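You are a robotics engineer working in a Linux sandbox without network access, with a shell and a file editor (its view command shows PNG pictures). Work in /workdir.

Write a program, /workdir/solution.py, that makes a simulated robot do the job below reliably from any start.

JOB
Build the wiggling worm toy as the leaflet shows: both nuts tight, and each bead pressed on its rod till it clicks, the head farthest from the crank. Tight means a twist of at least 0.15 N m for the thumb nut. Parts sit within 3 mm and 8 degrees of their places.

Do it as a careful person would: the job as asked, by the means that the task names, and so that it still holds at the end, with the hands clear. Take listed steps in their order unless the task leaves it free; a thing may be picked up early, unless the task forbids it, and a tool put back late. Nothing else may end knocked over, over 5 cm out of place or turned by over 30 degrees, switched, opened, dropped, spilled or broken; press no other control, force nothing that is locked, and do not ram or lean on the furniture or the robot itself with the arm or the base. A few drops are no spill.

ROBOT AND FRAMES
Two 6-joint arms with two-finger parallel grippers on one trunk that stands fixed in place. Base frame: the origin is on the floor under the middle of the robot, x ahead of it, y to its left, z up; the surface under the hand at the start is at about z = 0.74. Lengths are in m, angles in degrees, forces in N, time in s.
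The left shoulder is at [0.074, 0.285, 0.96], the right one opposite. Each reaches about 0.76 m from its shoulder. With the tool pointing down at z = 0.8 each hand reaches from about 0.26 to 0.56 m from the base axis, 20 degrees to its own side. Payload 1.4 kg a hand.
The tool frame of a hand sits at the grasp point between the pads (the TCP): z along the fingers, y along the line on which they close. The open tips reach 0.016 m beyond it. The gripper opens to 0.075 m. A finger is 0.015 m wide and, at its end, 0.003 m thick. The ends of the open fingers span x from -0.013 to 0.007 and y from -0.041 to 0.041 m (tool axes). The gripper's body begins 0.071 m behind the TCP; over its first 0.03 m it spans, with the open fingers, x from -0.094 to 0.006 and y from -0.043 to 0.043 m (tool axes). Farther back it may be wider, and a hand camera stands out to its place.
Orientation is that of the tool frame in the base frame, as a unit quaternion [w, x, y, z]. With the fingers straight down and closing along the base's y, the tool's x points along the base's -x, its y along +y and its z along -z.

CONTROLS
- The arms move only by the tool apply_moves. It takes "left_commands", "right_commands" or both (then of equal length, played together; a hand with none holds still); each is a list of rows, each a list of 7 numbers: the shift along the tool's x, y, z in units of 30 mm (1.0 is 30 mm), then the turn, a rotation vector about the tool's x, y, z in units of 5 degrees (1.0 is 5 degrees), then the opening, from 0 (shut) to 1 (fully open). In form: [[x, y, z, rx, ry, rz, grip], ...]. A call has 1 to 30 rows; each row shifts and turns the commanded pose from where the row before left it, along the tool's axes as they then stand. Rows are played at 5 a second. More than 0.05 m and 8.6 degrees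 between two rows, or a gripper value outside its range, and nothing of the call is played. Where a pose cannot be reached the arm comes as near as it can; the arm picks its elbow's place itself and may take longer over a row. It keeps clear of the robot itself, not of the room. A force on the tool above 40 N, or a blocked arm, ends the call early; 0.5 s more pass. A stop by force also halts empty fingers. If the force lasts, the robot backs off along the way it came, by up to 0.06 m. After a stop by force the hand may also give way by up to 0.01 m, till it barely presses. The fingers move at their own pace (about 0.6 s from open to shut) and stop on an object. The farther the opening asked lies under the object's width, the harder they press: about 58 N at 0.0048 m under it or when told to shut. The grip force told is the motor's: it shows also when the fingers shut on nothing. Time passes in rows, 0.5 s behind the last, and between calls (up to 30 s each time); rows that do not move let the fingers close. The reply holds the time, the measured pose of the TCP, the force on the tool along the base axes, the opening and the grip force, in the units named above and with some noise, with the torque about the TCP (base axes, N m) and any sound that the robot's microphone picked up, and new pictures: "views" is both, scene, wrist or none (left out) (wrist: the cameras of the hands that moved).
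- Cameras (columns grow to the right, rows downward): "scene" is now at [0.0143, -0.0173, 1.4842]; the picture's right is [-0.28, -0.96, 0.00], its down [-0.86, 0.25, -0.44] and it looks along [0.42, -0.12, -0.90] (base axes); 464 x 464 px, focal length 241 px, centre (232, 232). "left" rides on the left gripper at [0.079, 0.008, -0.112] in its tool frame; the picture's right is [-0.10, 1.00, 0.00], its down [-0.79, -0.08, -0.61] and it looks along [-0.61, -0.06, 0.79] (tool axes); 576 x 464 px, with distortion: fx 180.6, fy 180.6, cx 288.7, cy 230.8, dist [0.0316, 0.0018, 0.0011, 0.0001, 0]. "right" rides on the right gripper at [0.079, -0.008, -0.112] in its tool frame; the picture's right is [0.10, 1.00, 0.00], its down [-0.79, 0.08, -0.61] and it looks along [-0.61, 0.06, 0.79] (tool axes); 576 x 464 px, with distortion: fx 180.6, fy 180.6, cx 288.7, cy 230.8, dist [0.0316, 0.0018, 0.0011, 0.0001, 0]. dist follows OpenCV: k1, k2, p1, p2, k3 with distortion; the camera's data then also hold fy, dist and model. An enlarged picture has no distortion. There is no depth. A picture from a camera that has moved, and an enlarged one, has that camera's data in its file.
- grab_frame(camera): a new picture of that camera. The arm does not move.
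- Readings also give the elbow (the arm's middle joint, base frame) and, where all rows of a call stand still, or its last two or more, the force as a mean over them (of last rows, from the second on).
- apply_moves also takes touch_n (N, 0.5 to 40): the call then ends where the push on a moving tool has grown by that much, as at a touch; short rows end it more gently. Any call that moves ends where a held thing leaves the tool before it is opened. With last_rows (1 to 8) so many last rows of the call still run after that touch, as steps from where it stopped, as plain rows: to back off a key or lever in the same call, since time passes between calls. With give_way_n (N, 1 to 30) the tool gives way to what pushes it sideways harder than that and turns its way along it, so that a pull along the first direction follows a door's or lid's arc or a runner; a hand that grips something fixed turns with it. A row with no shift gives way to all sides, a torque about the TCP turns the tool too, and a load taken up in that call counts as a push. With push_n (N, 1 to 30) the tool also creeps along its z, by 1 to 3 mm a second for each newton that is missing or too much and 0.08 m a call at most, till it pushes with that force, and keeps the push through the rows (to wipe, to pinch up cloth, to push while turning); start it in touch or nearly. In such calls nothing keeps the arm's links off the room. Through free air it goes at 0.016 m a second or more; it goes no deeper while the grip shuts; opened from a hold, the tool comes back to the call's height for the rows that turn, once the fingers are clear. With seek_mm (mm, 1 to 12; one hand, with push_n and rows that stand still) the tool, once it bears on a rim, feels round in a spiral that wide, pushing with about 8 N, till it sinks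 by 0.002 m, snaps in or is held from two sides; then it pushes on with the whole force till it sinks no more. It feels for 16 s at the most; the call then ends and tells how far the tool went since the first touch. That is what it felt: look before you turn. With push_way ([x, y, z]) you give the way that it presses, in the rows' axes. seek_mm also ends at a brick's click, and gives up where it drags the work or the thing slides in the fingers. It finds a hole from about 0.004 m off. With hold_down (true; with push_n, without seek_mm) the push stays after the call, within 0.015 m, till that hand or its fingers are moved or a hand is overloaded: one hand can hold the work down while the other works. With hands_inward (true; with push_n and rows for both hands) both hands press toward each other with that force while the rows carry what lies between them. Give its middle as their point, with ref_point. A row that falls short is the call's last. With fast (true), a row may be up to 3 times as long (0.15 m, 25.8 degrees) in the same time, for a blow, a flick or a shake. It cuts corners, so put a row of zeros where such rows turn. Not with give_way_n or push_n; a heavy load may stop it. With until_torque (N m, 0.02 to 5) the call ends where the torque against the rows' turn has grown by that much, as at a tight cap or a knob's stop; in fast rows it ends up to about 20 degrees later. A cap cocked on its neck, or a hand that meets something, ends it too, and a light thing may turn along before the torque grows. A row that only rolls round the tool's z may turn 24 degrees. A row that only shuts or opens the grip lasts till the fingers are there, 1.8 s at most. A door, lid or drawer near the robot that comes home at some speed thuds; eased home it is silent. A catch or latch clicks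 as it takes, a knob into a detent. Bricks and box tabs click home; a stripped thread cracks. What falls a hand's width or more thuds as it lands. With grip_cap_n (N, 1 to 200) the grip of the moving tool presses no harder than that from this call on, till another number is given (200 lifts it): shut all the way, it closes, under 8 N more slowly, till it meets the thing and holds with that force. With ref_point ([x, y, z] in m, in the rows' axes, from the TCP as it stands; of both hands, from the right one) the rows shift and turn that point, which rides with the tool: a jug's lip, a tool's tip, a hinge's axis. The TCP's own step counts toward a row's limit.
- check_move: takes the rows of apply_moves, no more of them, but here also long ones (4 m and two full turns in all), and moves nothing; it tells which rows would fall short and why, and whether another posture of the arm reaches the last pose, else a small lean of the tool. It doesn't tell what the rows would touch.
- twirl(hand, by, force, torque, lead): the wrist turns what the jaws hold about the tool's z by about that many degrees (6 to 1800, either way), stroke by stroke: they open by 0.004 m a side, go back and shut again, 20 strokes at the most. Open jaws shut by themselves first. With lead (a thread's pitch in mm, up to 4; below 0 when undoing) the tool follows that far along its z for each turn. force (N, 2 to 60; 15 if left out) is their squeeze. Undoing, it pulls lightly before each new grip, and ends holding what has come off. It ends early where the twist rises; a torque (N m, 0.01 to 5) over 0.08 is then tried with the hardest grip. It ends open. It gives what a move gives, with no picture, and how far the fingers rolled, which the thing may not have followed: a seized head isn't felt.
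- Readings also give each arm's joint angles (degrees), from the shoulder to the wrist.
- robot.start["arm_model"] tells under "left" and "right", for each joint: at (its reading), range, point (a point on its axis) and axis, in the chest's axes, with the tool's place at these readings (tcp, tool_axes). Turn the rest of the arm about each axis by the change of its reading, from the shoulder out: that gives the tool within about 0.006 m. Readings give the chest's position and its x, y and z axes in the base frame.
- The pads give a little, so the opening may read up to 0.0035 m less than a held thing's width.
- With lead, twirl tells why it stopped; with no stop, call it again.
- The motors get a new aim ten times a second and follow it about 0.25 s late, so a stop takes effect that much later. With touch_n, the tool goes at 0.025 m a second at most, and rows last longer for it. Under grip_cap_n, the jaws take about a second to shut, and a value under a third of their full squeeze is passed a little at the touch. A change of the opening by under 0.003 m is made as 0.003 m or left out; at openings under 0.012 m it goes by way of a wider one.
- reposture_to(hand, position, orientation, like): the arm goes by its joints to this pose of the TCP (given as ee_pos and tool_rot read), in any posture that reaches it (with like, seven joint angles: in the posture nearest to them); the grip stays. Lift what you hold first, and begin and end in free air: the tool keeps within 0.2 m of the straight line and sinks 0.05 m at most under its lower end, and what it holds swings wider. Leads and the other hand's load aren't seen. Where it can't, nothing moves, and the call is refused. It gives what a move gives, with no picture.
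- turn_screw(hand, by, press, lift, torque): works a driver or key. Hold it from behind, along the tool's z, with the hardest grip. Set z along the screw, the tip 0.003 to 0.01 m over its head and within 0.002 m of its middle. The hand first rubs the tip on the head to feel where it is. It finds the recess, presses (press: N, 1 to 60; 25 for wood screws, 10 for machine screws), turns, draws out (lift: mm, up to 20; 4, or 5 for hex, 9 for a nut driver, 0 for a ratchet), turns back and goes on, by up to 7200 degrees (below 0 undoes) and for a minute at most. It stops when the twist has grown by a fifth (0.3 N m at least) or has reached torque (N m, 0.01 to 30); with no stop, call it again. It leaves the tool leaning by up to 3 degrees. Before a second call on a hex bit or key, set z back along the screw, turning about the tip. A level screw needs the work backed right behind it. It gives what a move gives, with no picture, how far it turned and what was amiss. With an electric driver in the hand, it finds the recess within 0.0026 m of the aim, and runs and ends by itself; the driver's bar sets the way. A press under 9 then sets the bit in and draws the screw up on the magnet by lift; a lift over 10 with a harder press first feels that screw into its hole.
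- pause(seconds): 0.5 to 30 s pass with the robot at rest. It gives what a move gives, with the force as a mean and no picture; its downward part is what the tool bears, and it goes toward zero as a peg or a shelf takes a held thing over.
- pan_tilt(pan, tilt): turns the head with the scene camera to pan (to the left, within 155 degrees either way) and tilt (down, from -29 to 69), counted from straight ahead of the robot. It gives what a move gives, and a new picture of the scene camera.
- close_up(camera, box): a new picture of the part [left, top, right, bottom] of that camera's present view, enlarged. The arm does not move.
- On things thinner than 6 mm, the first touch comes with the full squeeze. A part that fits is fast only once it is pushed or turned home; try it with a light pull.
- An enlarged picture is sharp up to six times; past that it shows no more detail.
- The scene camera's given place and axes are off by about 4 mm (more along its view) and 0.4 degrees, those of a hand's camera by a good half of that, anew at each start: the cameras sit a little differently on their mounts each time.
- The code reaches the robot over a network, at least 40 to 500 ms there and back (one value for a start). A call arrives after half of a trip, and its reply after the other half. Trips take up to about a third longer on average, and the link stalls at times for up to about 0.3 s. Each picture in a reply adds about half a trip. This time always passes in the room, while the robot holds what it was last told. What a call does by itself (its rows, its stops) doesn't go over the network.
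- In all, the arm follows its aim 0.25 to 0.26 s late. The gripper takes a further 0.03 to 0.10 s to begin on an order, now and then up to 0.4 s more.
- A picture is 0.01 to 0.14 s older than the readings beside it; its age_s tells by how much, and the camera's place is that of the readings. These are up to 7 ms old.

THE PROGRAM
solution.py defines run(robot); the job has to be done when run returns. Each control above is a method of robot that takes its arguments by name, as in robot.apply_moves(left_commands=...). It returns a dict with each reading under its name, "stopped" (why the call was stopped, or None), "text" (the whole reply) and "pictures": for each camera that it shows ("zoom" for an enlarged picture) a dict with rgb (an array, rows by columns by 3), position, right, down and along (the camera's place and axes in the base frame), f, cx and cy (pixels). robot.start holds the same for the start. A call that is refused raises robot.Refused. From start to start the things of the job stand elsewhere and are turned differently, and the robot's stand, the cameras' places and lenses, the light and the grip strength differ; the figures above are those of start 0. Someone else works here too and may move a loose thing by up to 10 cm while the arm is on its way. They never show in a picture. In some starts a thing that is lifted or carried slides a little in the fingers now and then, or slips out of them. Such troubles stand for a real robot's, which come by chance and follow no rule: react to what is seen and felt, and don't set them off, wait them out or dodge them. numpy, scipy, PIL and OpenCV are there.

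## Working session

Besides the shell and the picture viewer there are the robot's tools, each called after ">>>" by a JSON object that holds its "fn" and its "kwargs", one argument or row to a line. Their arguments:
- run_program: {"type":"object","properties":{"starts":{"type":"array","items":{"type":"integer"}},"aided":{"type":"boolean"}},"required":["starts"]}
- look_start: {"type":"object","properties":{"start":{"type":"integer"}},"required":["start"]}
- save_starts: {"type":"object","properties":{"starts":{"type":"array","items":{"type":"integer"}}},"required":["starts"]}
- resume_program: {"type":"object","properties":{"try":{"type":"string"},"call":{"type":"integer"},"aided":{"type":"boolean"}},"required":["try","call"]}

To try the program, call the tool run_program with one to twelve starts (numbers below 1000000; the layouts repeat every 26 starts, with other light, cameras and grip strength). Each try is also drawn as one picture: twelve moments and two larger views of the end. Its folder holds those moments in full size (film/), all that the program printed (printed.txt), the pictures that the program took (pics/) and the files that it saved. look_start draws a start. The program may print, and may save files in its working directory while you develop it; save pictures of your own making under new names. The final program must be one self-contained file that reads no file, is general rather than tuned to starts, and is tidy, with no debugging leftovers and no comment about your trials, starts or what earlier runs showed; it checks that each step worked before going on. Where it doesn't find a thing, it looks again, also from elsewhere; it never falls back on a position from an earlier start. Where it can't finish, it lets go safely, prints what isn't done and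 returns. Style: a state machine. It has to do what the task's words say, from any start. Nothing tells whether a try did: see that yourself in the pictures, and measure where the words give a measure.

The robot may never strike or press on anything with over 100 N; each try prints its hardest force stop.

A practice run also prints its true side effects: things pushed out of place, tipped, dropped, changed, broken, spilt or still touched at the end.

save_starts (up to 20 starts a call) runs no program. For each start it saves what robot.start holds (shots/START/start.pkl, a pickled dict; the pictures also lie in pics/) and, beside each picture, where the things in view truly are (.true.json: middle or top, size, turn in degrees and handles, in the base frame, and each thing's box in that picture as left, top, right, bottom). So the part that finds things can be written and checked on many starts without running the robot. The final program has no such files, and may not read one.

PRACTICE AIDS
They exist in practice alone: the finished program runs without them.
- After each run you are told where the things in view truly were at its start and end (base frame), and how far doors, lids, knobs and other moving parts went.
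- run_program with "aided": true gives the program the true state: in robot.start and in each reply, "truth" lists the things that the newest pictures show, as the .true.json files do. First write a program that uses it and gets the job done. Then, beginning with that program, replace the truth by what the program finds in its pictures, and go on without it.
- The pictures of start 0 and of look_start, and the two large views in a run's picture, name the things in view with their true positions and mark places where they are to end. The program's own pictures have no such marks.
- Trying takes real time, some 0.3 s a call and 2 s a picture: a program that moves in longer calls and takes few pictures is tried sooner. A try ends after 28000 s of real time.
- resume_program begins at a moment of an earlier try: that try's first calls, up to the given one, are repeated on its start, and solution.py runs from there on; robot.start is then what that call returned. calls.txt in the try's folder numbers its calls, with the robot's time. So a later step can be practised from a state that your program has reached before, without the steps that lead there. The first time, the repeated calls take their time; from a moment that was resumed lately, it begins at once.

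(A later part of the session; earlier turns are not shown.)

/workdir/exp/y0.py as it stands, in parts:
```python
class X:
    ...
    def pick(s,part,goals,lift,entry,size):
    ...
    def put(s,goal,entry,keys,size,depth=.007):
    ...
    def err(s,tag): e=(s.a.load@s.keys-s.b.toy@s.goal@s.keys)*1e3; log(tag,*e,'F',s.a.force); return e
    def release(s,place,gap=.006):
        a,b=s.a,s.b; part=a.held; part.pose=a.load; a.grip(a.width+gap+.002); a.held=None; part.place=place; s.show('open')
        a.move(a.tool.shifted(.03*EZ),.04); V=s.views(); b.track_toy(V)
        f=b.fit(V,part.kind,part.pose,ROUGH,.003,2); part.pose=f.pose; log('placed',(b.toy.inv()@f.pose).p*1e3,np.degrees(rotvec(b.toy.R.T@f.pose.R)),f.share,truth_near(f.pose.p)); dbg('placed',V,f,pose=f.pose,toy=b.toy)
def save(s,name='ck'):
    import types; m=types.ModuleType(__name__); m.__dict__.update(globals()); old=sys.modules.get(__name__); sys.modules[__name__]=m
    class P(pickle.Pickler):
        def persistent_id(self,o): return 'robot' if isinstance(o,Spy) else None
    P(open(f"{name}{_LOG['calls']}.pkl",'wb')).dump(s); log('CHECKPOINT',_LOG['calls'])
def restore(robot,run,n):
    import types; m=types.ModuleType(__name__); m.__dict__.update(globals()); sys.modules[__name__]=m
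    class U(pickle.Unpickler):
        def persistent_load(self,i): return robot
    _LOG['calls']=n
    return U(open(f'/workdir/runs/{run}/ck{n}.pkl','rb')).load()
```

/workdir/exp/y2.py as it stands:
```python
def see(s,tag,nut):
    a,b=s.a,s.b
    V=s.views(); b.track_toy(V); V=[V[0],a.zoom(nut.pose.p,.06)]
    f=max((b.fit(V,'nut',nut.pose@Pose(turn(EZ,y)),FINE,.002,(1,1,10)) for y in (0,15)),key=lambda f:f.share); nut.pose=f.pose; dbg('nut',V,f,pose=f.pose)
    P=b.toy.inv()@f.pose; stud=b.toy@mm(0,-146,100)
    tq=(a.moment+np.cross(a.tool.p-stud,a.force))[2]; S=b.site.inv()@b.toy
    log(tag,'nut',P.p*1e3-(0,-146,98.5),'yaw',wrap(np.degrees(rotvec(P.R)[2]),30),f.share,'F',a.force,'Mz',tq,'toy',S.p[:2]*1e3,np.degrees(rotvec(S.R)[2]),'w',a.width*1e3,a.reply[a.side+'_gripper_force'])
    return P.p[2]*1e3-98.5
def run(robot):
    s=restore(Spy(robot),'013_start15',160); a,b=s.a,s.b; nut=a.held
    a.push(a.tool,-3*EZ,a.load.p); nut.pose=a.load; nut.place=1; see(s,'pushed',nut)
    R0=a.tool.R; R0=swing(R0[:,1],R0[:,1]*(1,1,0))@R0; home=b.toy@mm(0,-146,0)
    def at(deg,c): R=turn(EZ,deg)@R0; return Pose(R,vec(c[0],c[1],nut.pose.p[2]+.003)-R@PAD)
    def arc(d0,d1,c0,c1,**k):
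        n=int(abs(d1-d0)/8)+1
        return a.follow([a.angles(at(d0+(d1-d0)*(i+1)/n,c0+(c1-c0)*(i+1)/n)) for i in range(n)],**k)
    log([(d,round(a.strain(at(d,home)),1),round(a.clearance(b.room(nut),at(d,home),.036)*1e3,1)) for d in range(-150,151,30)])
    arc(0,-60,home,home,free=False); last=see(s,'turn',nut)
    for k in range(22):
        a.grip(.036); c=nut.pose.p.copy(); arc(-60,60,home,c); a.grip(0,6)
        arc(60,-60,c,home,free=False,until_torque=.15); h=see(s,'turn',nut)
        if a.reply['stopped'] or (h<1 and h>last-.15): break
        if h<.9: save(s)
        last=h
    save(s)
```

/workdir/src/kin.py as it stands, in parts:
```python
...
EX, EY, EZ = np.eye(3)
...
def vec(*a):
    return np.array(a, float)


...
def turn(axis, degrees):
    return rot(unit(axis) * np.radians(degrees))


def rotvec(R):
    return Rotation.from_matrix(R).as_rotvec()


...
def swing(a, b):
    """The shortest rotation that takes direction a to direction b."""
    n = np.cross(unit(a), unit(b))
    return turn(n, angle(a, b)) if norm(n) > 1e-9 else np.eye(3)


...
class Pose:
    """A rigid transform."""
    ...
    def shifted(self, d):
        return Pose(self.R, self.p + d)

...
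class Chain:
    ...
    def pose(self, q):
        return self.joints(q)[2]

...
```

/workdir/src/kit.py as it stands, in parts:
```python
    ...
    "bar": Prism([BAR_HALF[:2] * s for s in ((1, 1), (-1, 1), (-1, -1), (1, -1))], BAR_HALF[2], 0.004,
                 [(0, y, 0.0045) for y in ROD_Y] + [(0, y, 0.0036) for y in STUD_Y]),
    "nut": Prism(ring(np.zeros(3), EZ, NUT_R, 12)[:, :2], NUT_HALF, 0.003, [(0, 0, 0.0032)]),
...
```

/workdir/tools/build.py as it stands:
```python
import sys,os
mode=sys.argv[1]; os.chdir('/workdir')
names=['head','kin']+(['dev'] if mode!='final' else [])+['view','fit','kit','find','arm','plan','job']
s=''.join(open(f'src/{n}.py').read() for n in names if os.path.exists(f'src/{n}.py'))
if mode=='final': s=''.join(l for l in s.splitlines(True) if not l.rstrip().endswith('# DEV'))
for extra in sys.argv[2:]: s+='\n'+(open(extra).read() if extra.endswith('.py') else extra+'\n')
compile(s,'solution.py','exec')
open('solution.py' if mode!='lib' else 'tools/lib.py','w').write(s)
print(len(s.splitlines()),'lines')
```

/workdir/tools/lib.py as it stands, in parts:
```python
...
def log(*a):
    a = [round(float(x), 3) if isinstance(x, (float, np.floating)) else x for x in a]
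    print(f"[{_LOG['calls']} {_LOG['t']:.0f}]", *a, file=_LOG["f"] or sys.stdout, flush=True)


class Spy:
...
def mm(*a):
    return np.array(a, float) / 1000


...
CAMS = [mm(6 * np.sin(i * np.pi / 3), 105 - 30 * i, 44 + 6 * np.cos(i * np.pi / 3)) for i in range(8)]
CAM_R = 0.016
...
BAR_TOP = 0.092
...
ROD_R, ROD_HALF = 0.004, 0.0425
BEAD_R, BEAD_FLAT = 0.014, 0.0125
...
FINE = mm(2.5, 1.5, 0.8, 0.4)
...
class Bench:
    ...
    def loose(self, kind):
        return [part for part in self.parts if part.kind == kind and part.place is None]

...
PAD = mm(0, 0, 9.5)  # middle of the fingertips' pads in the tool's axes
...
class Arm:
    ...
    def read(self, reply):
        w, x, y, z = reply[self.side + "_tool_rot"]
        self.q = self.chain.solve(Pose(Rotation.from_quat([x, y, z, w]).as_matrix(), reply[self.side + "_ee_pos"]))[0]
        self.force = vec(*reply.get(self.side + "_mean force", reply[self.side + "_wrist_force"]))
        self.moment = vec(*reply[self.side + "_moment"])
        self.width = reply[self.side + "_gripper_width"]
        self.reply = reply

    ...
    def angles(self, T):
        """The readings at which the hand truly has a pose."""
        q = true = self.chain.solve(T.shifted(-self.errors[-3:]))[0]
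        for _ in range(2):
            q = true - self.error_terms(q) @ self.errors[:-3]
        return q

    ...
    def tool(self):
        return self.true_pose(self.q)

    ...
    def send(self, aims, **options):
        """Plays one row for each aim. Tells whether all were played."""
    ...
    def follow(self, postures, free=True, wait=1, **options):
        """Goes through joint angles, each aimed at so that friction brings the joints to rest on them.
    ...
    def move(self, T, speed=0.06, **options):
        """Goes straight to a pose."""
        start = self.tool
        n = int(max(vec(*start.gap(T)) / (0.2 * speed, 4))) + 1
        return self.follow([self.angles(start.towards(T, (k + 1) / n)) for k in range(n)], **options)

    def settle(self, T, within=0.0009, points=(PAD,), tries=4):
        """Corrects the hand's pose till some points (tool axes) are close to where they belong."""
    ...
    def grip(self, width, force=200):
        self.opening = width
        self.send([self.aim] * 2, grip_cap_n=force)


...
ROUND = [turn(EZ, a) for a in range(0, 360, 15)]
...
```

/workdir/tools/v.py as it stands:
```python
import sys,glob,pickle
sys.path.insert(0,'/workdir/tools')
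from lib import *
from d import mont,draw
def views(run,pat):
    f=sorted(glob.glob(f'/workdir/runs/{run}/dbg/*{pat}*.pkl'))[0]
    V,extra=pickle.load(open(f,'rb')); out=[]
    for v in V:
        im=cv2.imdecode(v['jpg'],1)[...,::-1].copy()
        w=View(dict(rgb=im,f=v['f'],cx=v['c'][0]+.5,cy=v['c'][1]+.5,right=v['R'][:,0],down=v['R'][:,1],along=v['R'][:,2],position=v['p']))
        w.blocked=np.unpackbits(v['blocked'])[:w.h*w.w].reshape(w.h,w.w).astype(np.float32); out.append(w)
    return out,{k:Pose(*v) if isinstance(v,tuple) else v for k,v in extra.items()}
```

View /workdir/v/a.png

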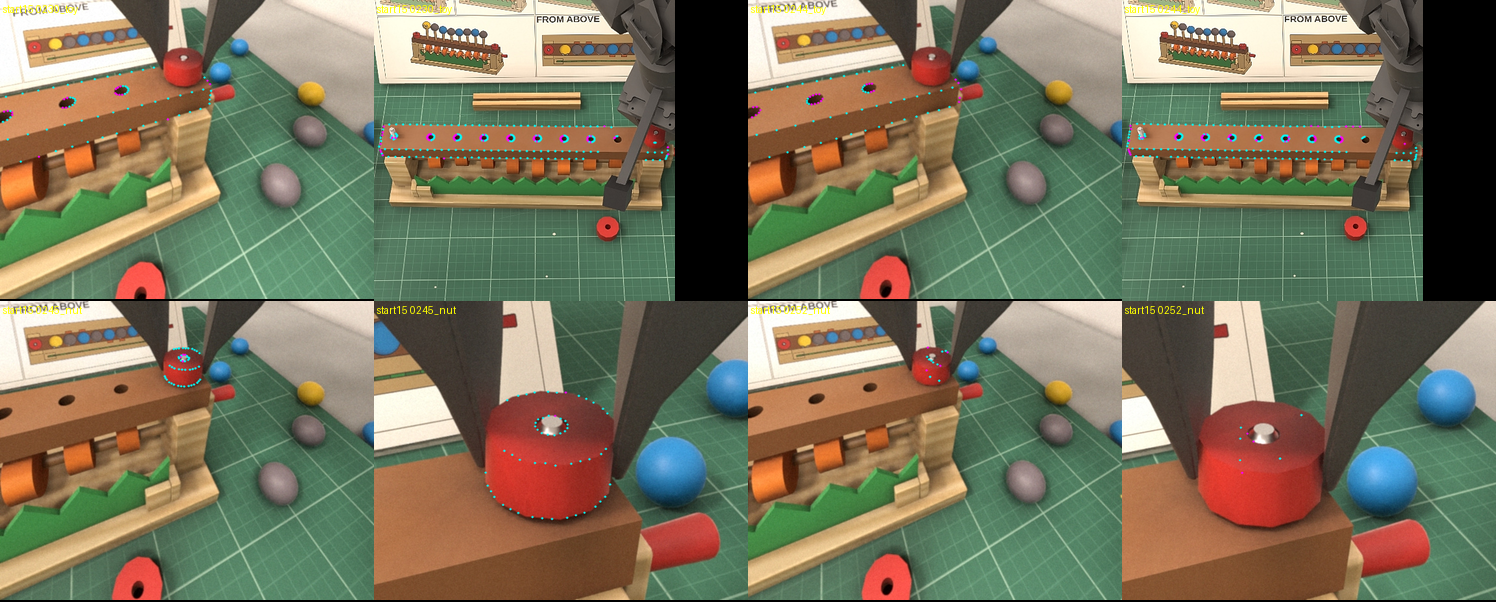

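```bash
cd /workdir && cp /tmp/t.py tools/t.py && python3 tools/t.py
```

```text
scale [1000.33 1000.28 1000.  ]
scale [1005.9  1005.11 1000.  ]
scale [1025.22 1021.82 1000.  ]
0136_toy 0.59 [-0.5  -0.23 83.13] [-0.02  0.09  0.22] [-0.21 -0.29 -0.1 ] [ 0.1   0.79 -0.11 -0.52 -0.37] 0.85 363
0136_toy 0.59 [-0.49 -0.23 83.11] [-0.01  0.09  0.2 ] [-0.22 -0.29 -0.11] [ 0.09  0.81 -0.11 -0.52 -0.38] 0.84 362
0152_toy 0.63 [-0.55 -0.25 83.16] [ 0.26 -0.34 -0.37] [0.03 0.06 0.08] [ 0.15 -0.08 -0.21 -0.53 -0.67] 0.85 517
0152_toy 0.63 [-0.55 -0.25 83.15] [ 0.27 -0.34 -0.38] [0.03 0.05 0.08] [ 0.14 -0.09 -0.21 -0.53 -0.67] 0.85 520
0163_toy 0.64 [-0.45 -0.28 83.13] [ 0.29 -0.34 -0.4 ] [-0.1  -0.71  0.  ] [ 0.06 -0.08  0.05 -0.54 -0.04] 0.87 456
0163_toy 0.64 [-0.45 -0.28 83.13] [ 0.29 -0.34 -0.4 ] [-0.1  -0.71  0.  ] [ 0.06 -0.08  0.05 -0.54 -0.03] 0.87 458
0181_toy 0.58 [-0.58 -0.31 83.34] [ 0.2  -0.48 -0.19] [ 0.09 -0.25  0.15] [ 0.09 -0.17 -0.13 -0.48 -0.86] 0.89 325
0181_toy 0.58 [-0.5  -0.32 83.2 ] [ 0.28 -0.49 -0.32] [ 0.04 -0.28  0.13] [ 0.09 -0.11 -0.11 -0.48 -1.38] 0.91 336
0195_toy 0.59 [-0.38 -0.32 83.22] [ 0.29  0.56 -0.3 ] [ 0.11 -0.22  0.15] [ 0.11 -0.2  -0.14 -0.48 -0.38] 0.88 323
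0195_toy 0.59 [-0.39 -0.32 83.23] [ 0.29  0.57 -0.3 ] [ 0.12 -0.19  0.16] [ 0.12 -0.21 -0.15 -0.48 -1.15] 0.89 329
```

View /workdir/v/a.png

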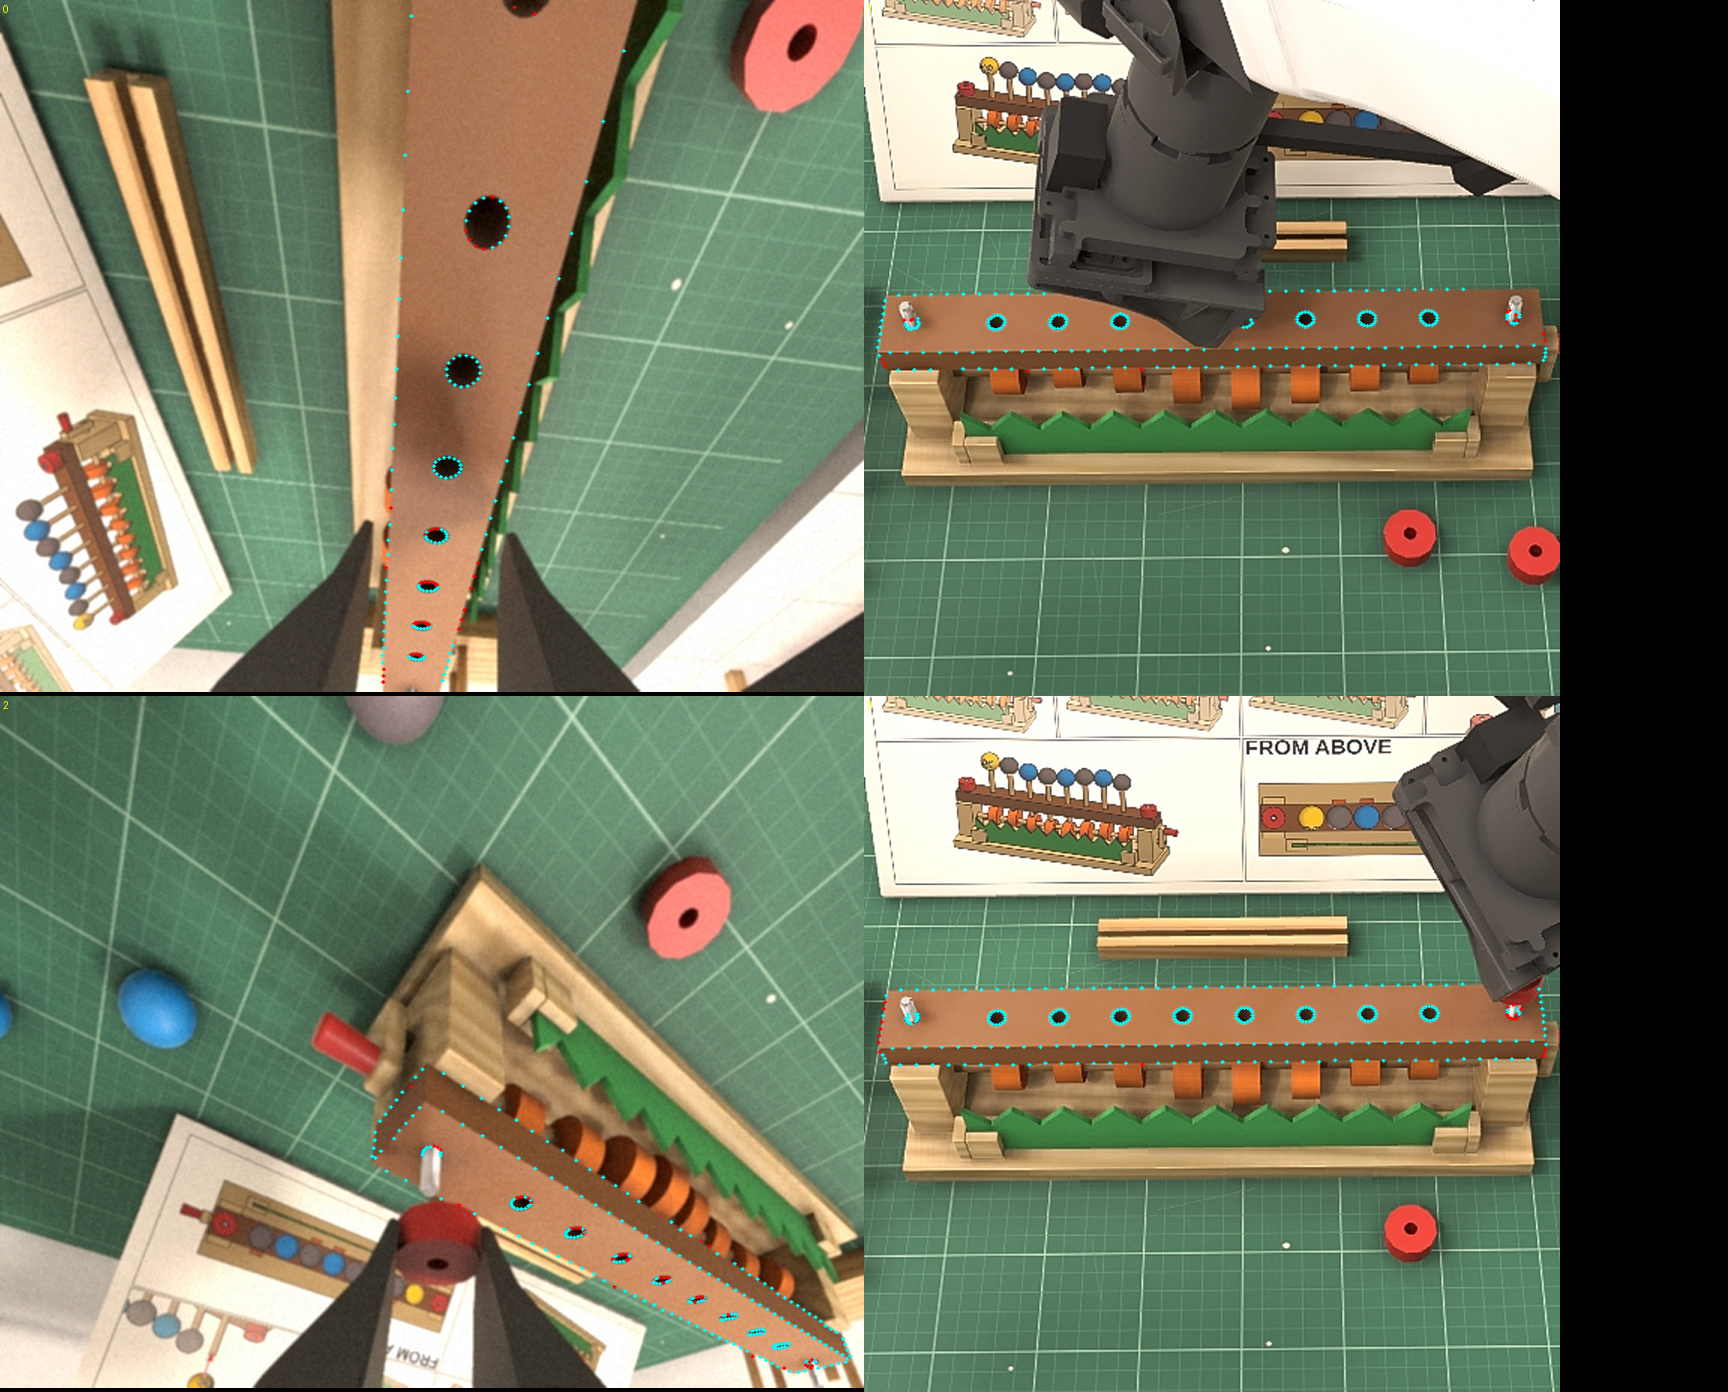

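```bash
cd /workdir && sed -i 's/\[(0, y, 0.0045) for y in ROD_Y\] + \[(0, y, 0.0036) for y in STUD_Y\]/[(0, y, 0.00405) for y in ROD_Y] + [(0, y, 0.0032) for y in STUD_Y]/' src/kit.py && sed -i "s/^    a.push(a.tool,-3\*EZ,a.load.p); nut.pose/    b.fitted('bar',0).pose=b.toy@Pose(None,mm(0,0,83))\n&/" exp/y2.py && python3 tools/build.py dev exp/y0.py exp/y2.py; rm -rf runs/014* runs/015* runs/016*/pics
```

```text
1368 lines
```

>>> {"fn": "resume_program", "kwargs": {
  "try": "013_start15",
  "call": 160
}}

```text
start 15: the program ran to its end; ended at 411 s after 134 calls; force stops 0; side effects: wig nut0 is still touched; picture: runs/017_start15/film.png
truly, at the start (base frame, m): guide bar middle [0.265, 0.037, 0.758], turned -90.0 degrees; grass card middle [0.51, 0.037, 0.773], turned -90.0 degrees; push rod middle [0.32, 0.304, 0.791], turned -90.0 degrees; push rod middle [0.37, 0.304, 0.791], turned -90.0 degrees; push rod middle [0.42, 0.304, 0.791], turned -90.0 degrees; push rod middle [0.47, 0.304, 0.791], turned -90.0 degrees; push rod middle [0.32, 0.256, 0.791], turned -90.0 degrees; push rod middle [0.37, 0.256, 0.791], turned -90.0 degrees; push rod middle [0.42, 0.256, 0.791], turned -90.0 degrees; push rod middle [0.47, 0.256, 0.791], turned -90.0 degrees; thumb nut middle [0.321, -0.122, 0.755], turned -49.0 degrees; thumb nut middle [0.331, -0.06, 0.755], turned -43.0 degrees; head bead middle [0.407, -0.286, 0.762], turned 0.0 degrees; body bead middle [0.216, -0.072, 0.762], turned 99.0 degrees; body bead middle [0.527, -0.269, 0.762], turned -2.0 degrees; body bead middle [0.37, -0.237, 0.762], turned 35.0 degrees
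truly, at the end (base frame, m): guide bar middle [0.404, 0.036, 0.832], turned -92.0 degrees; grass card middle [0.372, 0.036, 0.784], turned -92.0 degrees; push rod middle [0.32, 0.304, 0.791], turned -90.0 degrees; push rod middle [0.37, 0.304, 0.791], turned -90.0 degrees; push rod middle [0.42, 0.304, 0.791], turned -90.0 degrees; push rod middle [0.47, 0.304, 0.791], turned -90.0 degrees; push rod middle [0.32, 0.256, 0.791], turned -90.0 degrees; push rod middle [0.37, 0.256, 0.791], turned -90.0 degrees; push rod middle [0.42, 0.256, 0.791], turned -90.0 degrees; push rod middle [0.47, 0.256, 0.791], turned -90.0 degrees; thumb nut middle [0.4, -0.111, 0.847], turned -77.0 degrees; thumb nut middle [0.331, -0.06, 0.755], turned -43.0 degrees; head bead middle [0.407, -0.286, 0.762], turned 0.0 degrees; body bead middle [0.216, -0.072, 0.762], turned 99.0 degrees; body bead middle [0.527, -0.269, 0.762], turned -2.0 degrees; body bead middle [0.37, -0.237, 0.762], turned 35.0 degrees
```

```bash
cd /workdir; ls runs | tail -2; tools/lg $(ls -t runs | head -1) " look | toy bar" 330
```

```text
016_start15
017_start15
[164 180] pushed nut [0.24 -0.17 6.07] yaw -14.611 0.914 F [-0.65 0.11 3.09] Mz 0.008 toy [-0.67 -1.17] -0.097 w 24.3 50.6
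[164 180] [(-150, inf, 7.8), (-120, inf, 9.0), (-90, 0.8, 7.7), (-60, 0.4, 7.5), (-30, 0.2, 7.5), (0, 0.1, 7.5), (30, 0.2, 7.8), (60, 0.4, 9.0), (90, 0.8, 7.8), (120, inf, 7.5), (150, inf, 7.5)]
[168 183] turn nut [-0.41 0.33 6.3] yaw -14.907 0.971 F [-3.7 -2.4 -0.8] Mz 0.088 toy [-0.71 -1.31] -0.066 w 24.3 50.6
[175 196] turn nut [-0.36 0.51 5.86] yaw -14.034 0.953 F [-2. -1.7 -0.5] Mz 0.094 toy [-1.39 -1.39] -0.305 w 24.8 7.9
[182 208] turn nut [-0.31 0.43 5.41] yaw -13.595 0.972 F [-2.3 -2. 0.6] Mz 0.04 toy [-1.78 -1.46] -0.472 w 24.8 9.7
[189 221] turn nut [-0.55 0.36 5.01] yaw -13.178 0.982 F [-1.7 -2.2 0.5] Mz 0.039 toy [-2.5 -1.63] -0.7 w 24.8 5.7
[196 234] turn nut [-0.74 0.28 4.82] yaw -13.431 0.991 F [-1.5 -3.2 0.2] Mz 0.041 toy [-2.9 -1.64] -0.82 w 24.8 9.1
[203 247] turn nut [-0.71 0.4 4.51] yaw -13.669 1.0 F [-3.4 -2.3 0.] Mz 0.029 toy [-3.06 -1.7] -0.892 w 24.6 9.7
[210 259] turn nut [-0.89 0.39 4.21] yaw -13.011 0.927 F [-1.5 -1.4 -0.2] Mz 0.099 toy [-3.53 -1.76] -1.024 w 24.8 6.2
[217 272] turn nut [-0.84 0.34 3.76] yaw -12.552 0.889 F [-2.3 -2.6 0.2] Mz 0.055 toy [-4. -1.86] -1.18 w 24.8 9.1
[224 285] turn nut [-0.88 0.25 3.46] yaw -11.894 0.897 F [-2.7 -2.2 0.7] Mz 0.031 toy [-4.36 -1.92] -1.356 w 24.8 5.7
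[231 297] turn nut [-0.9 0.29 3.11] yaw -11.549 0.907 F [-1.9 -1.9 0.9] Mz 0.062 toy [-4.61 -1.95] -1.425 w 24.8 9.5
[238 310] turn nut [-0.77 0.23 2.54] yaw -11.765 0.935 F [-2.5 -1.2 0.9] Mz 0.033 toy [-4.87 -2.] -1.505 w 24.8 6.5
[245 322] turn nut [-0.89 0.22 2.26] yaw -11.854 0.916 F [-2.1 -2.9 0.] Mz 0.03 toy [-5.13 -2.07] -1.576 w 24.8 9.2
[252 334] turn nut [-1.04 0.21 1.93] yaw -11.027 0.946 F [-0.6 -0.7 1.9] Mz 0.061 toy [-5.55 -2.1] -1.735 w 25.1 5.9
[259 346] turn nut [-1.01 0.15 1.6] yaw -10.818 0.85 F [-4.7 -3.9 1.1] Mz 0.085 toy [-5.37 -2.13] -1.733 w 24.8 9.5
[266 359] turn nut [-1.04 -0.16 1.25] yaw -11.081 0.843 F [-2.2 -2. -0.4] Mz 0.01 toy [-5.52 -1.96] -1.775 w 25.1 6.1
[273 372] turn nut [-0.78 -0.15 0.84] yaw -10.989 0.87 F [-3.7 -2.7 0.9] Mz 0.039 toy [-5.32 -1.93] -1.693 w 24.8 9.2
[273 372] CHECKPOINT 273
[280 385] turn nut [-0.78 -0.27 0.47] yaw -11.044 0.857 F [-3.5 -2.6 1.7] Mz 0.04 toy [-5.31 -1.96] -1.746 w 25.1 6.2
[280 385] CHECKPOINT 280
[287 398] turn nut [-1.04 -0.61 0.26] yaw -5.98 0.857 F [-2.5 -2.3 1.6] Mz 0.048 toy [-5.06 -1.67] -1.661 w 24.8 9.0
[287 398] CHECKPOINT 287
[291 410] TEXT stopped in row 10 (right hand): the torque grew by the amount asked; the commanded pose is now the measured one
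[291 410] STOPPED stopped in row 10 (right hand): the torque grew by the amount asked; the commanded pose is now the measured one
[294 410] turn nut [-0.51 -1.03 0.34] yaw -14.388 0.769 F [-1.2 -0.3 0.] Mz -0.061 toy [-5.49 -1.68] -1.886 w 24.8 5.1
[294 410] CHECKPOINT 294
```

```bash
cd /workdir && python3 - <<'EOF'
s=open('exp/y2.py').read()
s=s[:s.index('def run')]
s=s.replace("nut.pose@Pose(turn(EZ,y)),FINE,.002,(1,1,10))","Pose(swing(nut.pose.R[:,2],EZ)@nut.pose.R@turn(EZ,y),nut.pose.p),FINE,.002,(0,0,10))").replace("'w',a.width","'lag',np.degrees(rotvec(a.aim.R@a.chain.pose(a.q).R.T))[2],'w',a.width")
s+='''
def run(robot):
    s=restore(Spy(robot),'017_start15',287); a,b=s.a,s.b; nut=a.held
    R0=turn(EZ,65)@a.tool.R; R0=swing(R0[:,1],R0[:,1]*(1,1,0))@R0; home=nut.pose.p.copy()
    def at(deg,c): R=turn(EZ,deg)@R0; return Pose(R,vec(c[0],c[1],nut.pose.p[2]+.003)-R@PAD)
    def arc(d0,d1,c0,c1,**k):
        n=int(abs(d1-d0)/8)+1
        return a.follow([a.angles(at(d0+(d1-d0)*(i+1)/n,c0+(c1-c0)*(i+1)/n)) for i in range(n)],**k)
    a.grip(.036); arc(-65,8,home,home); arc(8,0,home,home,wait=4); see(s,'free',nut); home=nut.pose.p.copy(); a.settle(at(0,home)); a.grip(0); a.send([a.aim]*4); see(s,'grip',nut)
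    for k in range(9):
        arc(-1.5*k,-1.5*k-1.5,home,home,free=False,wait=6); see(s,'step',nut)
    a.grip(.036); a.send([a.aim]*4); see(s,'open',nut); save(s)
'''
open('exp/y3.py','w').write(s)
EOF
python3 tools/build.py dev exp/y0.py exp/y3.py
```

```text
1362 lines
```

>>> {"fn": "resume_program", "kwargs": {
  "try": "017_start15",
  "call": 287
}}

```text
start 15: the program ran to its end; ended at 437 s after 52 calls; force stops 0; side effects: none; picture: runs/018_start15/film.png
truly, at the start (base frame, m): guide bar middle [0.265, 0.037, 0.758], turned -90.0 degrees; grass card middle [0.51, 0.037, 0.773], turned -90.0 degrees; push rod middle [0.32, 0.304, 0.791], turned -90.0 degrees; push rod middle [0.37, 0.304, 0.791], turned -90.0 degrees; push rod middle [0.42, 0.304, 0.791], turned -90.0 degrees; push rod middle [0.47, 0.304, 0.791], turned -90.0 degrees; push rod middle [0.32, 0.256, 0.791], turned -90.0 degrees; push rod middle [0.37, 0.256, 0.791], turned -90.0 degrees; push rod middle [0.42, 0.256, 0.791], turned -90.0 degrees; push rod middle [0.47, 0.256, 0.791], turned -90.0 degrees; thumb nut middle [0.321, -0.122, 0.755], turned -49.0 degrees; thumb nut middle [0.331, -0.06, 0.755], turned -43.0 degrees; head bead middle [0.407, -0.286, 0.762], turned 0.0 degrees; body bead middle [0.216, -0.072, 0.762], turned 99.0 degrees; body bead middle [0.527, -0.269, 0.762], turned -2.0 degrees; body bead middle [0.37, -0.237, 0.762], turned 35.0 degrees
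truly, at the end (base frame, m): guide bar middle [0.404, 0.036, 0.832], turned -92.0 degrees; grass card middle [0.373, 0.036, 0.784], turned -92.0 degrees; push rod middle [0.32, 0.304, 0.791], turned -90.0 degrees; push rod middle [0.37, 0.304, 0.791], turned -90.0 degrees; push rod middle [0.42, 0.304, 0.791], turned -90.0 degrees; push rod middle [0.47, 0.304, 0.791], turned -90.0 degrees; push rod middle [0.32, 0.256, 0.791], turned -90.0 degrees; push rod middle [0.37, 0.256, 0.791], turned -90.0 degrees; push rod middle [0.42, 0.256, 0.791], turned -90.0 degrees; push rod middle [0.47, 0.256, 0.791], turned -90.0 degrees; thumb nut middle [0.4, -0.111, 0.848], turned -24.0 degrees; thumb nut middle [0.331, -0.06, 0.755], turned -43.0 degrees; head bead middle [0.407, -0.286, 0.762], turned 0.0 degrees; body bead middle [0.216, -0.072, 0.762], turned 99.0 degrees; body bead middle [0.527, -0.269, 0.762], turned -2.0 degrees; body bead middle [0.37, -0.237, 0.762], turned 35.0 degrees
```

```bash
cd /workdir; ls runs | tail -1; tools/lg $(ls -t runs | head -1) " look | toy bar" 330; tail -3 runs/017_start15/calls.txt | cut -c1-200
```

```text
018_start15
[293 405] free nut [0.22 -0.67 0.14] yaw -9.644 0.788 F [1.84 0.58 0.54] Mz 0.023 toy [-5.6 -1.69] -1.842 lag -0.176 w 35.9 0.1
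[298 408] grip nut [0.39 -0.63 0.16] yaw -9.343 0.796 F [0.34 0.25 0.3] Mz 0.0 toy [-5.63 -1.35] -1.944 lag -0.264 w 24.3 50.9
[302 411] step nut [0.46 -0.54 0.08] yaw -10.36 0.777 F [-1.56 -0.45 0.03] Mz 0.027 toy [-5.52 -1.33] -1.933 lag -0.679 w 24.3 51.0
[306 414] step nut [0.31 -0.66 0.16] yaw 12.792 0.827 F [-1.36 -0.58 0.06] Mz -0.002 toy [-5.44 -1.45] -1.901 lag -0.767 w 24.3 51.8
[310 416] step nut [0.5 -0.47 -0.04] yaw -13.416 0.816 F [-1.6 -0.94 -0.02] Mz 0.018 toy [-5.51 -1.53] -1.875 lag -0.62 w 24.3 50.7
[314 419] step nut [0.48 -0.38 -0.12] yaw -14.903 0.788 F [-0.29 -0.06 0.08] Mz 0.029 toy [-5.52 -1.54] -1.862 lag -0.493 w 24.3 51.2
[318 422] step nut [0.52 -0.52 -0.22] yaw 14.32 0.75 F [-0.34 0.07 0.57] Mz 0.019 toy [-5.6 -1.55] -1.83 lag -0.47 w 24.3 51.0
[322 424] step nut [0.45 -0.53 -0.05] yaw 6.665 0.788 F [-2.43 -2.3 1.03] Mz 0.041 toy [-5.55 -1.52] -1.848 lag -0.24 w 24.3 50.6
[326 427] step nut [0.64 -0.49 -0.15] yaw 11.324 0.819 F [-0.53 -0.96 1.33] Mz 0.002 toy [-5.58 -1.54] -1.836 lag -0.335 w 24.3 51.2
[330 430] step nut [0.21 -0.71 0.07] yaw 6.424 0.762 F [-2.04 -2.37 1.25] Mz 0.033 toy [-5.56 -1.48] -1.832 lag -0.272 w 24.3 51.2
[334 433] step nut [0.36 -0.63 -0.01] yaw 12.072 0.819 F [-1.7 -2.18 0.19] Mz 0.013 toy [-5.56 -1.49] -1.834 lag -0.253 w 24.3 51.8
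[339 436] open nut [0.5 -0.52 -0.13] yaw 7.803 0.814 F [-0.69 -0.86 0.3] Mz 0.012 toy [-5.55 -1.5] -1.83 lag -0.321 w 36.2 0.0
[339 436] CHECKPOINT 339
292 410.6 s close_up
293 410.9 s close_up
294 411.1 s close_up
```

```bash
cd /workdir && python3 - <<'EOF'
s=open('exp/y3.py').read()
s=s[:s.index('    a.grip(.036); arc(-65')]
s+='''
    a.grip(.036); arc(-65,38,home,home); arc(38,30,home,home,wait=4); see(s,'free',nut); home=nut.pose.p.copy(); a.settle(at(30,home)); a.grip(0); a.send([a.aim]*4); see(s,'grip',nut)
    arc(30,-5,home,home,free=False); see(s,'turn',nut)
    for k in range(22):
        arc(-5-2*k,-7-2*k,home,home,free=False,wait=5)
        tq=(a.moment+np.cross(a.tool.p-home,a.force))[2]
        if tq>.07 or k%5==0: see(s,f'step{k}',nut)
        else: log(k,tq)
        if abs(np.degrees(rotvec(b.site.R.T@b.toy.R)[2]))>5: break
    a.grip(.036); a.send([a.aim]*4); see(s,'open',nut); save(s)
'''
open('exp/y3.py','w').write(s)
EOF
python3 tools/build.py dev exp/y0.py exp/y3.py
```

```text
1368 lines
```

>>> {"fn": "resume_program", "kwargs": {
  "try": "017_start15",
  "call": 287
}}

```text
start 15: the program ran to its end; ended at 469 s after 93 calls; force stops 0; side effects: none; picture: runs/019_start15/film.png
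truly, at the start (base frame, m): guide bar middle [0.265, 0.037, 0.758], turned -90.0 degrees; grass card middle [0.51, 0.037, 0.773], turned -90.0 degrees; push rod middle [0.32, 0.304, 0.791], turned -90.0 degrees; push rod middle [0.37, 0.304, 0.791], turned -90.0 degrees; push rod middle [0.42, 0.304, 0.791], turned -90.0 degrees; push rod middle [0.47, 0.304, 0.791], turned -90.0 degrees; push rod middle [0.32, 0.256, 0.791], turned -90.0 degrees; push rod middle [0.37, 0.256, 0.791], turned -90.0 degrees; push rod middle [0.42, 0.256, 0.791], turned -90.0 degrees; push rod middle [0.47, 0.256, 0.791], turned -90.0 degrees; thumb nut middle [0.321, -0.122, 0.755], turned -49.0 degrees; thumb nut middle [0.331, -0.06, 0.755], turned -43.0 degrees; head bead middle [0.407, -0.286, 0.762], turned 0.0 degrees; body bead middle [0.216, -0.072, 0.762], turned 99.0 degrees; body bead middle [0.527, -0.269, 0.762], turned -2.0 degrees; body bead middle [0.37, -0.237, 0.762], turned 35.0 degrees
truly, at the end (base frame, m): guide bar middle [0.406, 0.035, 0.832], turned -94.0 degrees; grass card middle [0.375, 0.036, 0.784], turned -94.0 degrees; push rod middle [0.32, 0.304, 0.791], turned -90.0 degrees; push rod middle [0.37, 0.304, 0.791], turned -90.0 degrees; push rod middle [0.42, 0.304, 0.791], turned -90.0 degrees; push rod middle [0.47, 0.304, 0.791], turned -90.0 degrees; push rod middle [0.32, 0.256, 0.791], turned -90.0 degrees; push rod middle [0.37, 0.256, 0.791], turned -90.0 degrees; push rod middle [0.42, 0.256, 0.791], turned -90.0 degrees; push rod middle [0.47, 0.256, 0.791], turned -90.0 degrees; thumb nut middle [0.397, -0.111, 0.847], turned -86.0 degrees; thumb nut middle [0.331, -0.06, 0.755], turned -43.0 degrees; head bead middle [0.407,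 -0.286, 0.762], turned 0.0 degrees; body bead middle [0.216, -0.072, 0.762], turned 99.0 degrees; body bead middle [0.527, -0.269, 0.762], turned -2.0 degrees; body bead middle [0.37, -0.237, 0.762], turned 35.0 degrees
```

```bash
cd /workdir; ls runs | tail -1; tools/lg $(ls -t runs | head -1) " look | toy bar" 330
```

```text
019_start15
[293 405] free nut [0.61 -1.03 0.42] yaw -9.42 0.813 F [2.8 0.82 0.1] Mz 0.018 toy [-5.8 -1.64] -1.917 lag -0.199 w 35.9 0.0
[301 412] grip nut [0.68 -1.03 0.35] yaw -9.406 0.868 F [-0.87 -0.17 0.91] Mz -0.013 toy [-6.12 -1.54] -2.044 lag -0.252 w 24.3 50.8
[305 414] turn nut [0.75 -0.66 -0.07] yaw -13.634 0.804 F [1.4 1.3 1.2] Mz 0.041 toy [-6.12 -1.53] -2.04 lag -0.932 w 24.3 51.0
[309 417] step0 nut [0.71 -0.67 0.02] yaw 11.071 0.817 F [-0.03 -0.3 0.94] Mz 0.021 toy [-6.13 -1.54] -2.068 lag -0.757 w 24.3 50.8
[310 420] 1 0.024
[311 421] 2 0.054
[312 423] 3 0.014
[313 425] 4 0.054
[317 427] step5 nut [0.91 -0.56 -0.22] yaw 2.384 0.803 F [-1.6 -1.44 0.62] Mz 0.06 toy [-6.08 -1.55] -2.059 lag -0.679 w 24.3 51.1
[321 429] step6 nut [1.24 -0.43 -0.45] yaw 1.784 0.803 F [-1.96 -1.42 0.61] Mz 0.09 toy [-6.1 -1.56] -2.065 lag -0.759 w 24.3 50.6
[322 432] 7 0.056
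[323 434] 8 0.047
[327 435] step9 nut [1.24 -0.47 -0.45] yaw -2.871 0.766 F [1.33 -0.58 1.8] Mz 0.073 toy [-6.11 -1.46] -2.06 lag -0.627 w 24.3 51.1
[331 438] step10 nut [1.13 -0.51 -0.39] yaw -4.728 0.737 F [-2.29 -2. 0.62] Mz 0.072 toy [-6.1 -1.47] -2.062 lag -0.963 w 24.3 51.2
[335 440] step11 nut [1.05 -0.62 -0.35] yaw -7.456 0.737 F [-0.93 -2.08 0.94] Mz 0.094 toy [-6.11 -1.46] -2.068 lag -0.779 w 24.3 50.8
[339 443] step12 nut [1.23 -0.51 -0.48] yaw -8.739 0.753 F [0.38 -0.99 0.89] Mz 0.113 toy [-6.13 -1.43] -2.065 lag -0.939 w 24.3 51.1
[343 445] step13 nut [1.43 -0.52 -0.64] yaw -10.742 0.753 F [-0.84 -1.68 0.25] Mz 0.093 toy [-6.21 -1.46] -2.102 lag -0.769 w 24.3 50.9
[347 448] step14 nut [1.17 -0.54 -0.45] yaw -12.15 0.776 F [-1.36 -0.92 0.64] Mz 0.131 toy [-6.21 -1.52] -2.116 lag -1.576 w 24.3 50.9
[351 450] step15 nut [1.22 -0.65 -0.45] yaw -13.952 0.763 F [-0.39 -1.68 0.34] Mz 0.164 toy [-6.26 -1.47] -2.148 lag -1.399 w 24.3 51.5
[355 453] step16 nut [1.33 -0.63 -0.49] yaw 14.017 0.75 F [-0.75 -1.58 0.43] Mz 0.193 toy [-6.27 -1.4] -2.155 lag -1.619 w 24.3 50.8
[359 456] step17 nut [1.27 -0.67 -0.51] yaw 12.27 0.779 F [-1.6 -2.52 0.34] Mz 0.245 toy [-6.28 -1.41] -2.153 lag -1.601 w 24.3 50.4
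[363 458] step18 nut [1. -0.67 -0.34] yaw 10.878 0.789 F [-2.41 -3.04 0.17] Mz 0.185 toy [-6.38 -1.34] -2.209 lag -1.842 w 24.3 50.9
[367 460] step19 nut [0.95 -0.61 -0.29] yaw 9.967 0.763 F [-1.24 -1.78 1.57] Mz 0.343 toy [-6.12 -1.47] -2.312 lag -1.963 w 24.3 51.1
[371 463] step20 nut [0.71 -0.53 -0.2] yaw 1.217 0.753 F [-0.59 -1.68 0.85] Mz 0.223 toy [-5.05 -1.56] -3.003 lag -2.099 w 24.3 50.8
[375 466] step21 nut [0.96 -0.69 -0.27] yaw 7.268 0.747 F [-1.66 -2.64 0.4] Mz 0.465 toy [-3.44 -1.96] -3.821 lag -2.094 w 24.3 51.0
[380 469] open nut [0.82 -0.65 -0.25] yaw 6.735 0.825 F [-0.5 -0.95 0.5] Mz 0.051 toy [-3.53 -1.99] -3.825 lag -0.713 w 36.2 0.0
[380 469] CHECKPOINT 380
```

```bash
cd /workdir
cat > exp/y4.py <<'EOF'
def rod_home(i):
    c=CAMS[i]; return vec(0,c[1],c[2]+np.sqrt(CAM_R**2-max(abs(c[0])-.003,0)**2)+ROD_HALF)
def run(robot):
    s=restore(Spy(robot),'019_start15',380); a,b=s.a,s.b; a.held=None
    a.move(a.tool.shifted(.03*EZ),.04)
    for i in (7,6,5):
        rod=min(b.loose('rod'),key=lambda r:r.pose.p[0]+.5*r.pose.p[1])
        home=rod_home(i); entry=BAR_TOP-home[2]+ROD_HALF
        g=s.pick(rod,[(b.toy@Pose(R,home),0) for R in ROUND],.035,entry+.012,.12)
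        s.put(g,entry,[mm(0,0,-42.5)],.12,.005); s.a.move(s.at(.012),.02,free=False); s.err('down');s.a.move(s.at(-.002),.02,free=False); s.err('down'); s.release(i); save(s)
    i=7; top=rod_home(i)+ROD_HALF*EZ
    bead=min(b.loose('grey'),key=lambda r:-r.pose.p[1])
    g=s.pick(bead,[(b.toy@Pose(R,top),0) for R in ROUND],.03,.03,.06); save(s)
    s.put(g,BEAD_FLAT,[mm(0,0,-12.5)],.06,.005); save(s)
EOF
python3 tools/build.py dev exp/y0.py exp/y4.py
```

```text
1356 lines
```

>>> {"fn": "resume_program", "kwargs": {
  "try": "019_start15",
  "call": 380
}}

```text
start 15: the program ran to its end; ended at 603 s after 119 calls; force stops 0; side effects: wig bead1 is still touched; picture: runs/020_start15/film.png
truly, at the start (base frame, m): guide bar middle [0.265, 0.037, 0.758], turned -90.0 degrees; grass card middle [0.51, 0.037, 0.773], turned -90.0 degrees; push rod middle [0.32, 0.304, 0.791], turned -90.0 degrees; push rod middle [0.37, 0.304, 0.791], turned -90.0 degrees; push rod middle [0.42, 0.304, 0.791], turned -90.0 degrees; push rod middle [0.47, 0.304, 0.791], turned -90.0 degrees; push rod middle [0.32, 0.256, 0.791], turned -90.0 degrees; push rod middle [0.37, 0.256, 0.791], turned -90.0 degrees; push rod middle [0.42, 0.256, 0.791], turned -90.0 degrees; push rod middle [0.47, 0.256, 0.791], turned -90.0 degrees; thumb nut middle [0.321, -0.122, 0.755], turned -49.0 degrees; thumb nut middle [0.331, -0.06, 0.755], turned -43.0 degrees; head bead middle [0.407, -0.286, 0.762], turned 0.0 degrees; body bead middle [0.216, -0.072, 0.762], turned 99.0 degrees; body bead middle [0.527, -0.269, 0.762], turned -2.0 degrees; body bead middle [0.37, -0.237, 0.762], turned 35.0 degrees
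truly, at the end (base frame, m): guide bar middle [0.406, 0.035, 0.832], turned -94.0 degrees; grass card middle [0.375, 0.036, 0.784], turned -94.0 degrees; push rod middle [0.401, -0.04, 0.857], turned -124.0 degrees; push rod middle [0.37, 0.304, 0.791], turned -90.0 degrees; push rod middle [0.42, 0.304, 0.791], turned -90.0 degrees; push rod middle [0.47, 0.304, 0.791], turned -90.0 degrees; push rod middle [0.399, -0.069, 0.854], turned -139.0 degrees; push rod middle [0.404, -0.009, 0.854], turned -125.0 degrees; push rod middle [0.42, 0.256, 0.791], turned -90.0 degrees; push rod middle [0.47, 0.256, 0.791], turned -90.0 degrees; thumb nut middle [0.397, -0.111, 0.847], turned -86.0 degrees; thumb nut middle [0.331, -0.06, 0.755], turned -43.0 degrees; head bead middle [0.407, -0.286, 0.762], turned 0.0 degrees; body bead middle [0.4, -0.069, 0.909], turned 110.0 degrees; body bead middle [0.527, -0.269, 0.762], turned -2.0 degrees; body bead middle [0.37, -0.237, 0.762], turned 35.0 degrees
```

```bash
cd /workdir; ls runs | tail -1; tools/lg $(ls -t runs | head -1) " look | toy bar| at tool|lifted|open tool" 200
```

```text
020_start15
[381 471] PLAN rod left 0.64 [10.59 -1.79 144.84 13.84 91.94 6.55] 22.0 0.467
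[385 480] seen [2.46 -0.28 -0.06] [-0.28 -3.1 0.] 0.769 83
[389 484] miss [0.65 -0.1 -0.54]
[390 485] gripped tool [-103.15 214.06 75.16] aim-read [-1.67 0.5 -1.25] F [0.68 0.05 1.39] M [0.03 0.03 0.] w 7.0 51.3
[393 487] in hand [1.32 0.06 0.11] [-0.08 4.04 0.04] 0.735 72
[397 493] in hand [1.29 0.06 -1.2] [-0.1 -1.41 0.05] 0.855 124
[401 497] hover [0.53 0.31 32.78] F [-1.1 0.5 -0.1]
[402 498] peck [-0.16 0.73 22.49] F [0.1 0.3 0.7]
[405 498] in hand [-0.02 -0.03 0.01] [0.16 0.47 -0.08] 0.936 102
[405 498] peck seen [-0.66 0.11 22.3] F [0.1 0.3 0.7]
[406 500] down [-1.08 0.8 9.83] F [0.4 -0.6 0.1]
[407 502] down [-0.61 0.11 -0.48] F [2.3 -2.7 5.2]
[411 505] placed [-0.98 -104.78 102.01] [0.58 -1.38 -45.04] 0.934 None
[411 505] CHECKPOINT 411
[411 505] PLAN rod left 0.677 [-1.36 2.13 139.85 20.56 87.44 -4.3] 16.0 0.485
[414 512] seen [4.02 -0.41 -0.15] [-0.45 -5.09 0.] 0.87 94
[420 518] miss [0.5 -0.06 0.]
[421 519] gripped tool [-105.63 262.35 76.11] aim-read [0.44 0.59 0.2] F [-0.69 0.12 0.14] M [-0.01 0. -0.01] w 7.0 51.2
[424 521] in hand [0.8 -0.08 -0.12] [0.43 1.31 -0.13] 0.773 75
[428 526] in hand [2.86 0.19 -2.65] [-0.6 2.08 0.2] 0.804 115
[436 535] hover [0.45 -0.32 28.37] F [1.6 -2.1 -0.1]
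[437 536] peck [0.61 -0.51 23.08] F [1.6 -0.3 0.]
[440 536] in hand [0.16 -0.02 0.37] [0.14 1.21 -0.05] 0.975 118
[440 536] peck seen [-0.28 -0.35 22.31] F [1.6 -0.3 0.]
[441 538] down [-1.05 -0.06 11.93] F [-2.9 2. -1.5]
[442 540] down [-0.35 -0.49 1.11] F [1.7 -1.2 2.9]
[446 543] placed [-0.9 -75.21 108.88] [0.19 -1.67 -29.86] 0.969 None
[446 543] CHECKPOINT 446
[446 543] PLAN rod left 0.536 [8.54 8.42 133.91 14.42 91.12 4.79] 22.0 0.512
[449 548] seen [2.66 -0.21 -0.15] [-0.24 -3.44 0.] 0.889 96
[455 555] miss [0.17 -0.76 0.36]
[456 556] gripped tool [-53.91 217.12 76.34] aim-read [0.22 -0.22 -0.36] F [0.28 0.66 -0.34] M [-0.03 0. -0.04] w 7.0 50.9
[459 558] in hand [1.58 0.08 0.14] [0.13 2.16 -0.05] 0.78 78
[463 563] in hand [1.2 0. 0.08] [-0.26 1.07 0.12] 0.826 123
[466 566] hover [0.32 0.26 31.37] F [1.9 -1.5 0.7]
[467 568] peck [0.27 0.04 25.54] F [1.9 -1.5 0.2]
[470 568] in hand [1.14 -0. 2.] [-0.05 0.22 0.02] 0.928 116
[470 568] peck seen [-0.23 -0.2 23.1] F [1.9 -1.5 0.2]
[471 570] down [-0.48 -0.25 13.51] F [-0.6 0.3 1.2]
[472 571] down [-0.44 -0.1 0.36] F [0.1 0.1 0.6]
[476 574] placed [1.09 -44.12 105.33] [-2.06 0.94 -30.22] 0.885 None
[476 574] CHECKPOINT 476
[476 574] PLAN grey right 1.098 [55.28 24.38 126.46 24.31 91.46 13.87] 4.0 0.969
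[480 587] seen [-0.05 -0.9 -0.58] [0. 0. 0.] 0.833 120
[484 591] miss [-0.26 0.03 -0.85]
[485 592] gripped tool [-184.02 -121.18 21.67] aim-read [-1.89 -0.46 -0.88] F [0.89 0.44 1.38] M [-0.07 -0.02 0.01] w 27.0 51.1
[488 594] in hand [0.02 -0.07 1.04] [] 0.846 77
[488 594] CHECKPOINT 488
[492 598] in hand [-0.38 0.19 0.6] [] 0.82 91
[495 601] hover [0.27 -0.37 15.02] F [-2.6 -1.7 -1.2]
[496 602] peck [0.95 0.42 11.12] F [2. 0.5 3.4]
[499 602] in hand [-0.19 0.01 0.31] [] 0.827 91
[499 602] peck seen [0.81 0.58 11.3] F [2. 0.5 3.4]
[499 602] CHECKPOINT 499
```

```bash
cd /workdir && python3 tools/show.py 020_start15 0414_pick 0428_hand 0499_hand c=4 s=.7
```

```text
8
```

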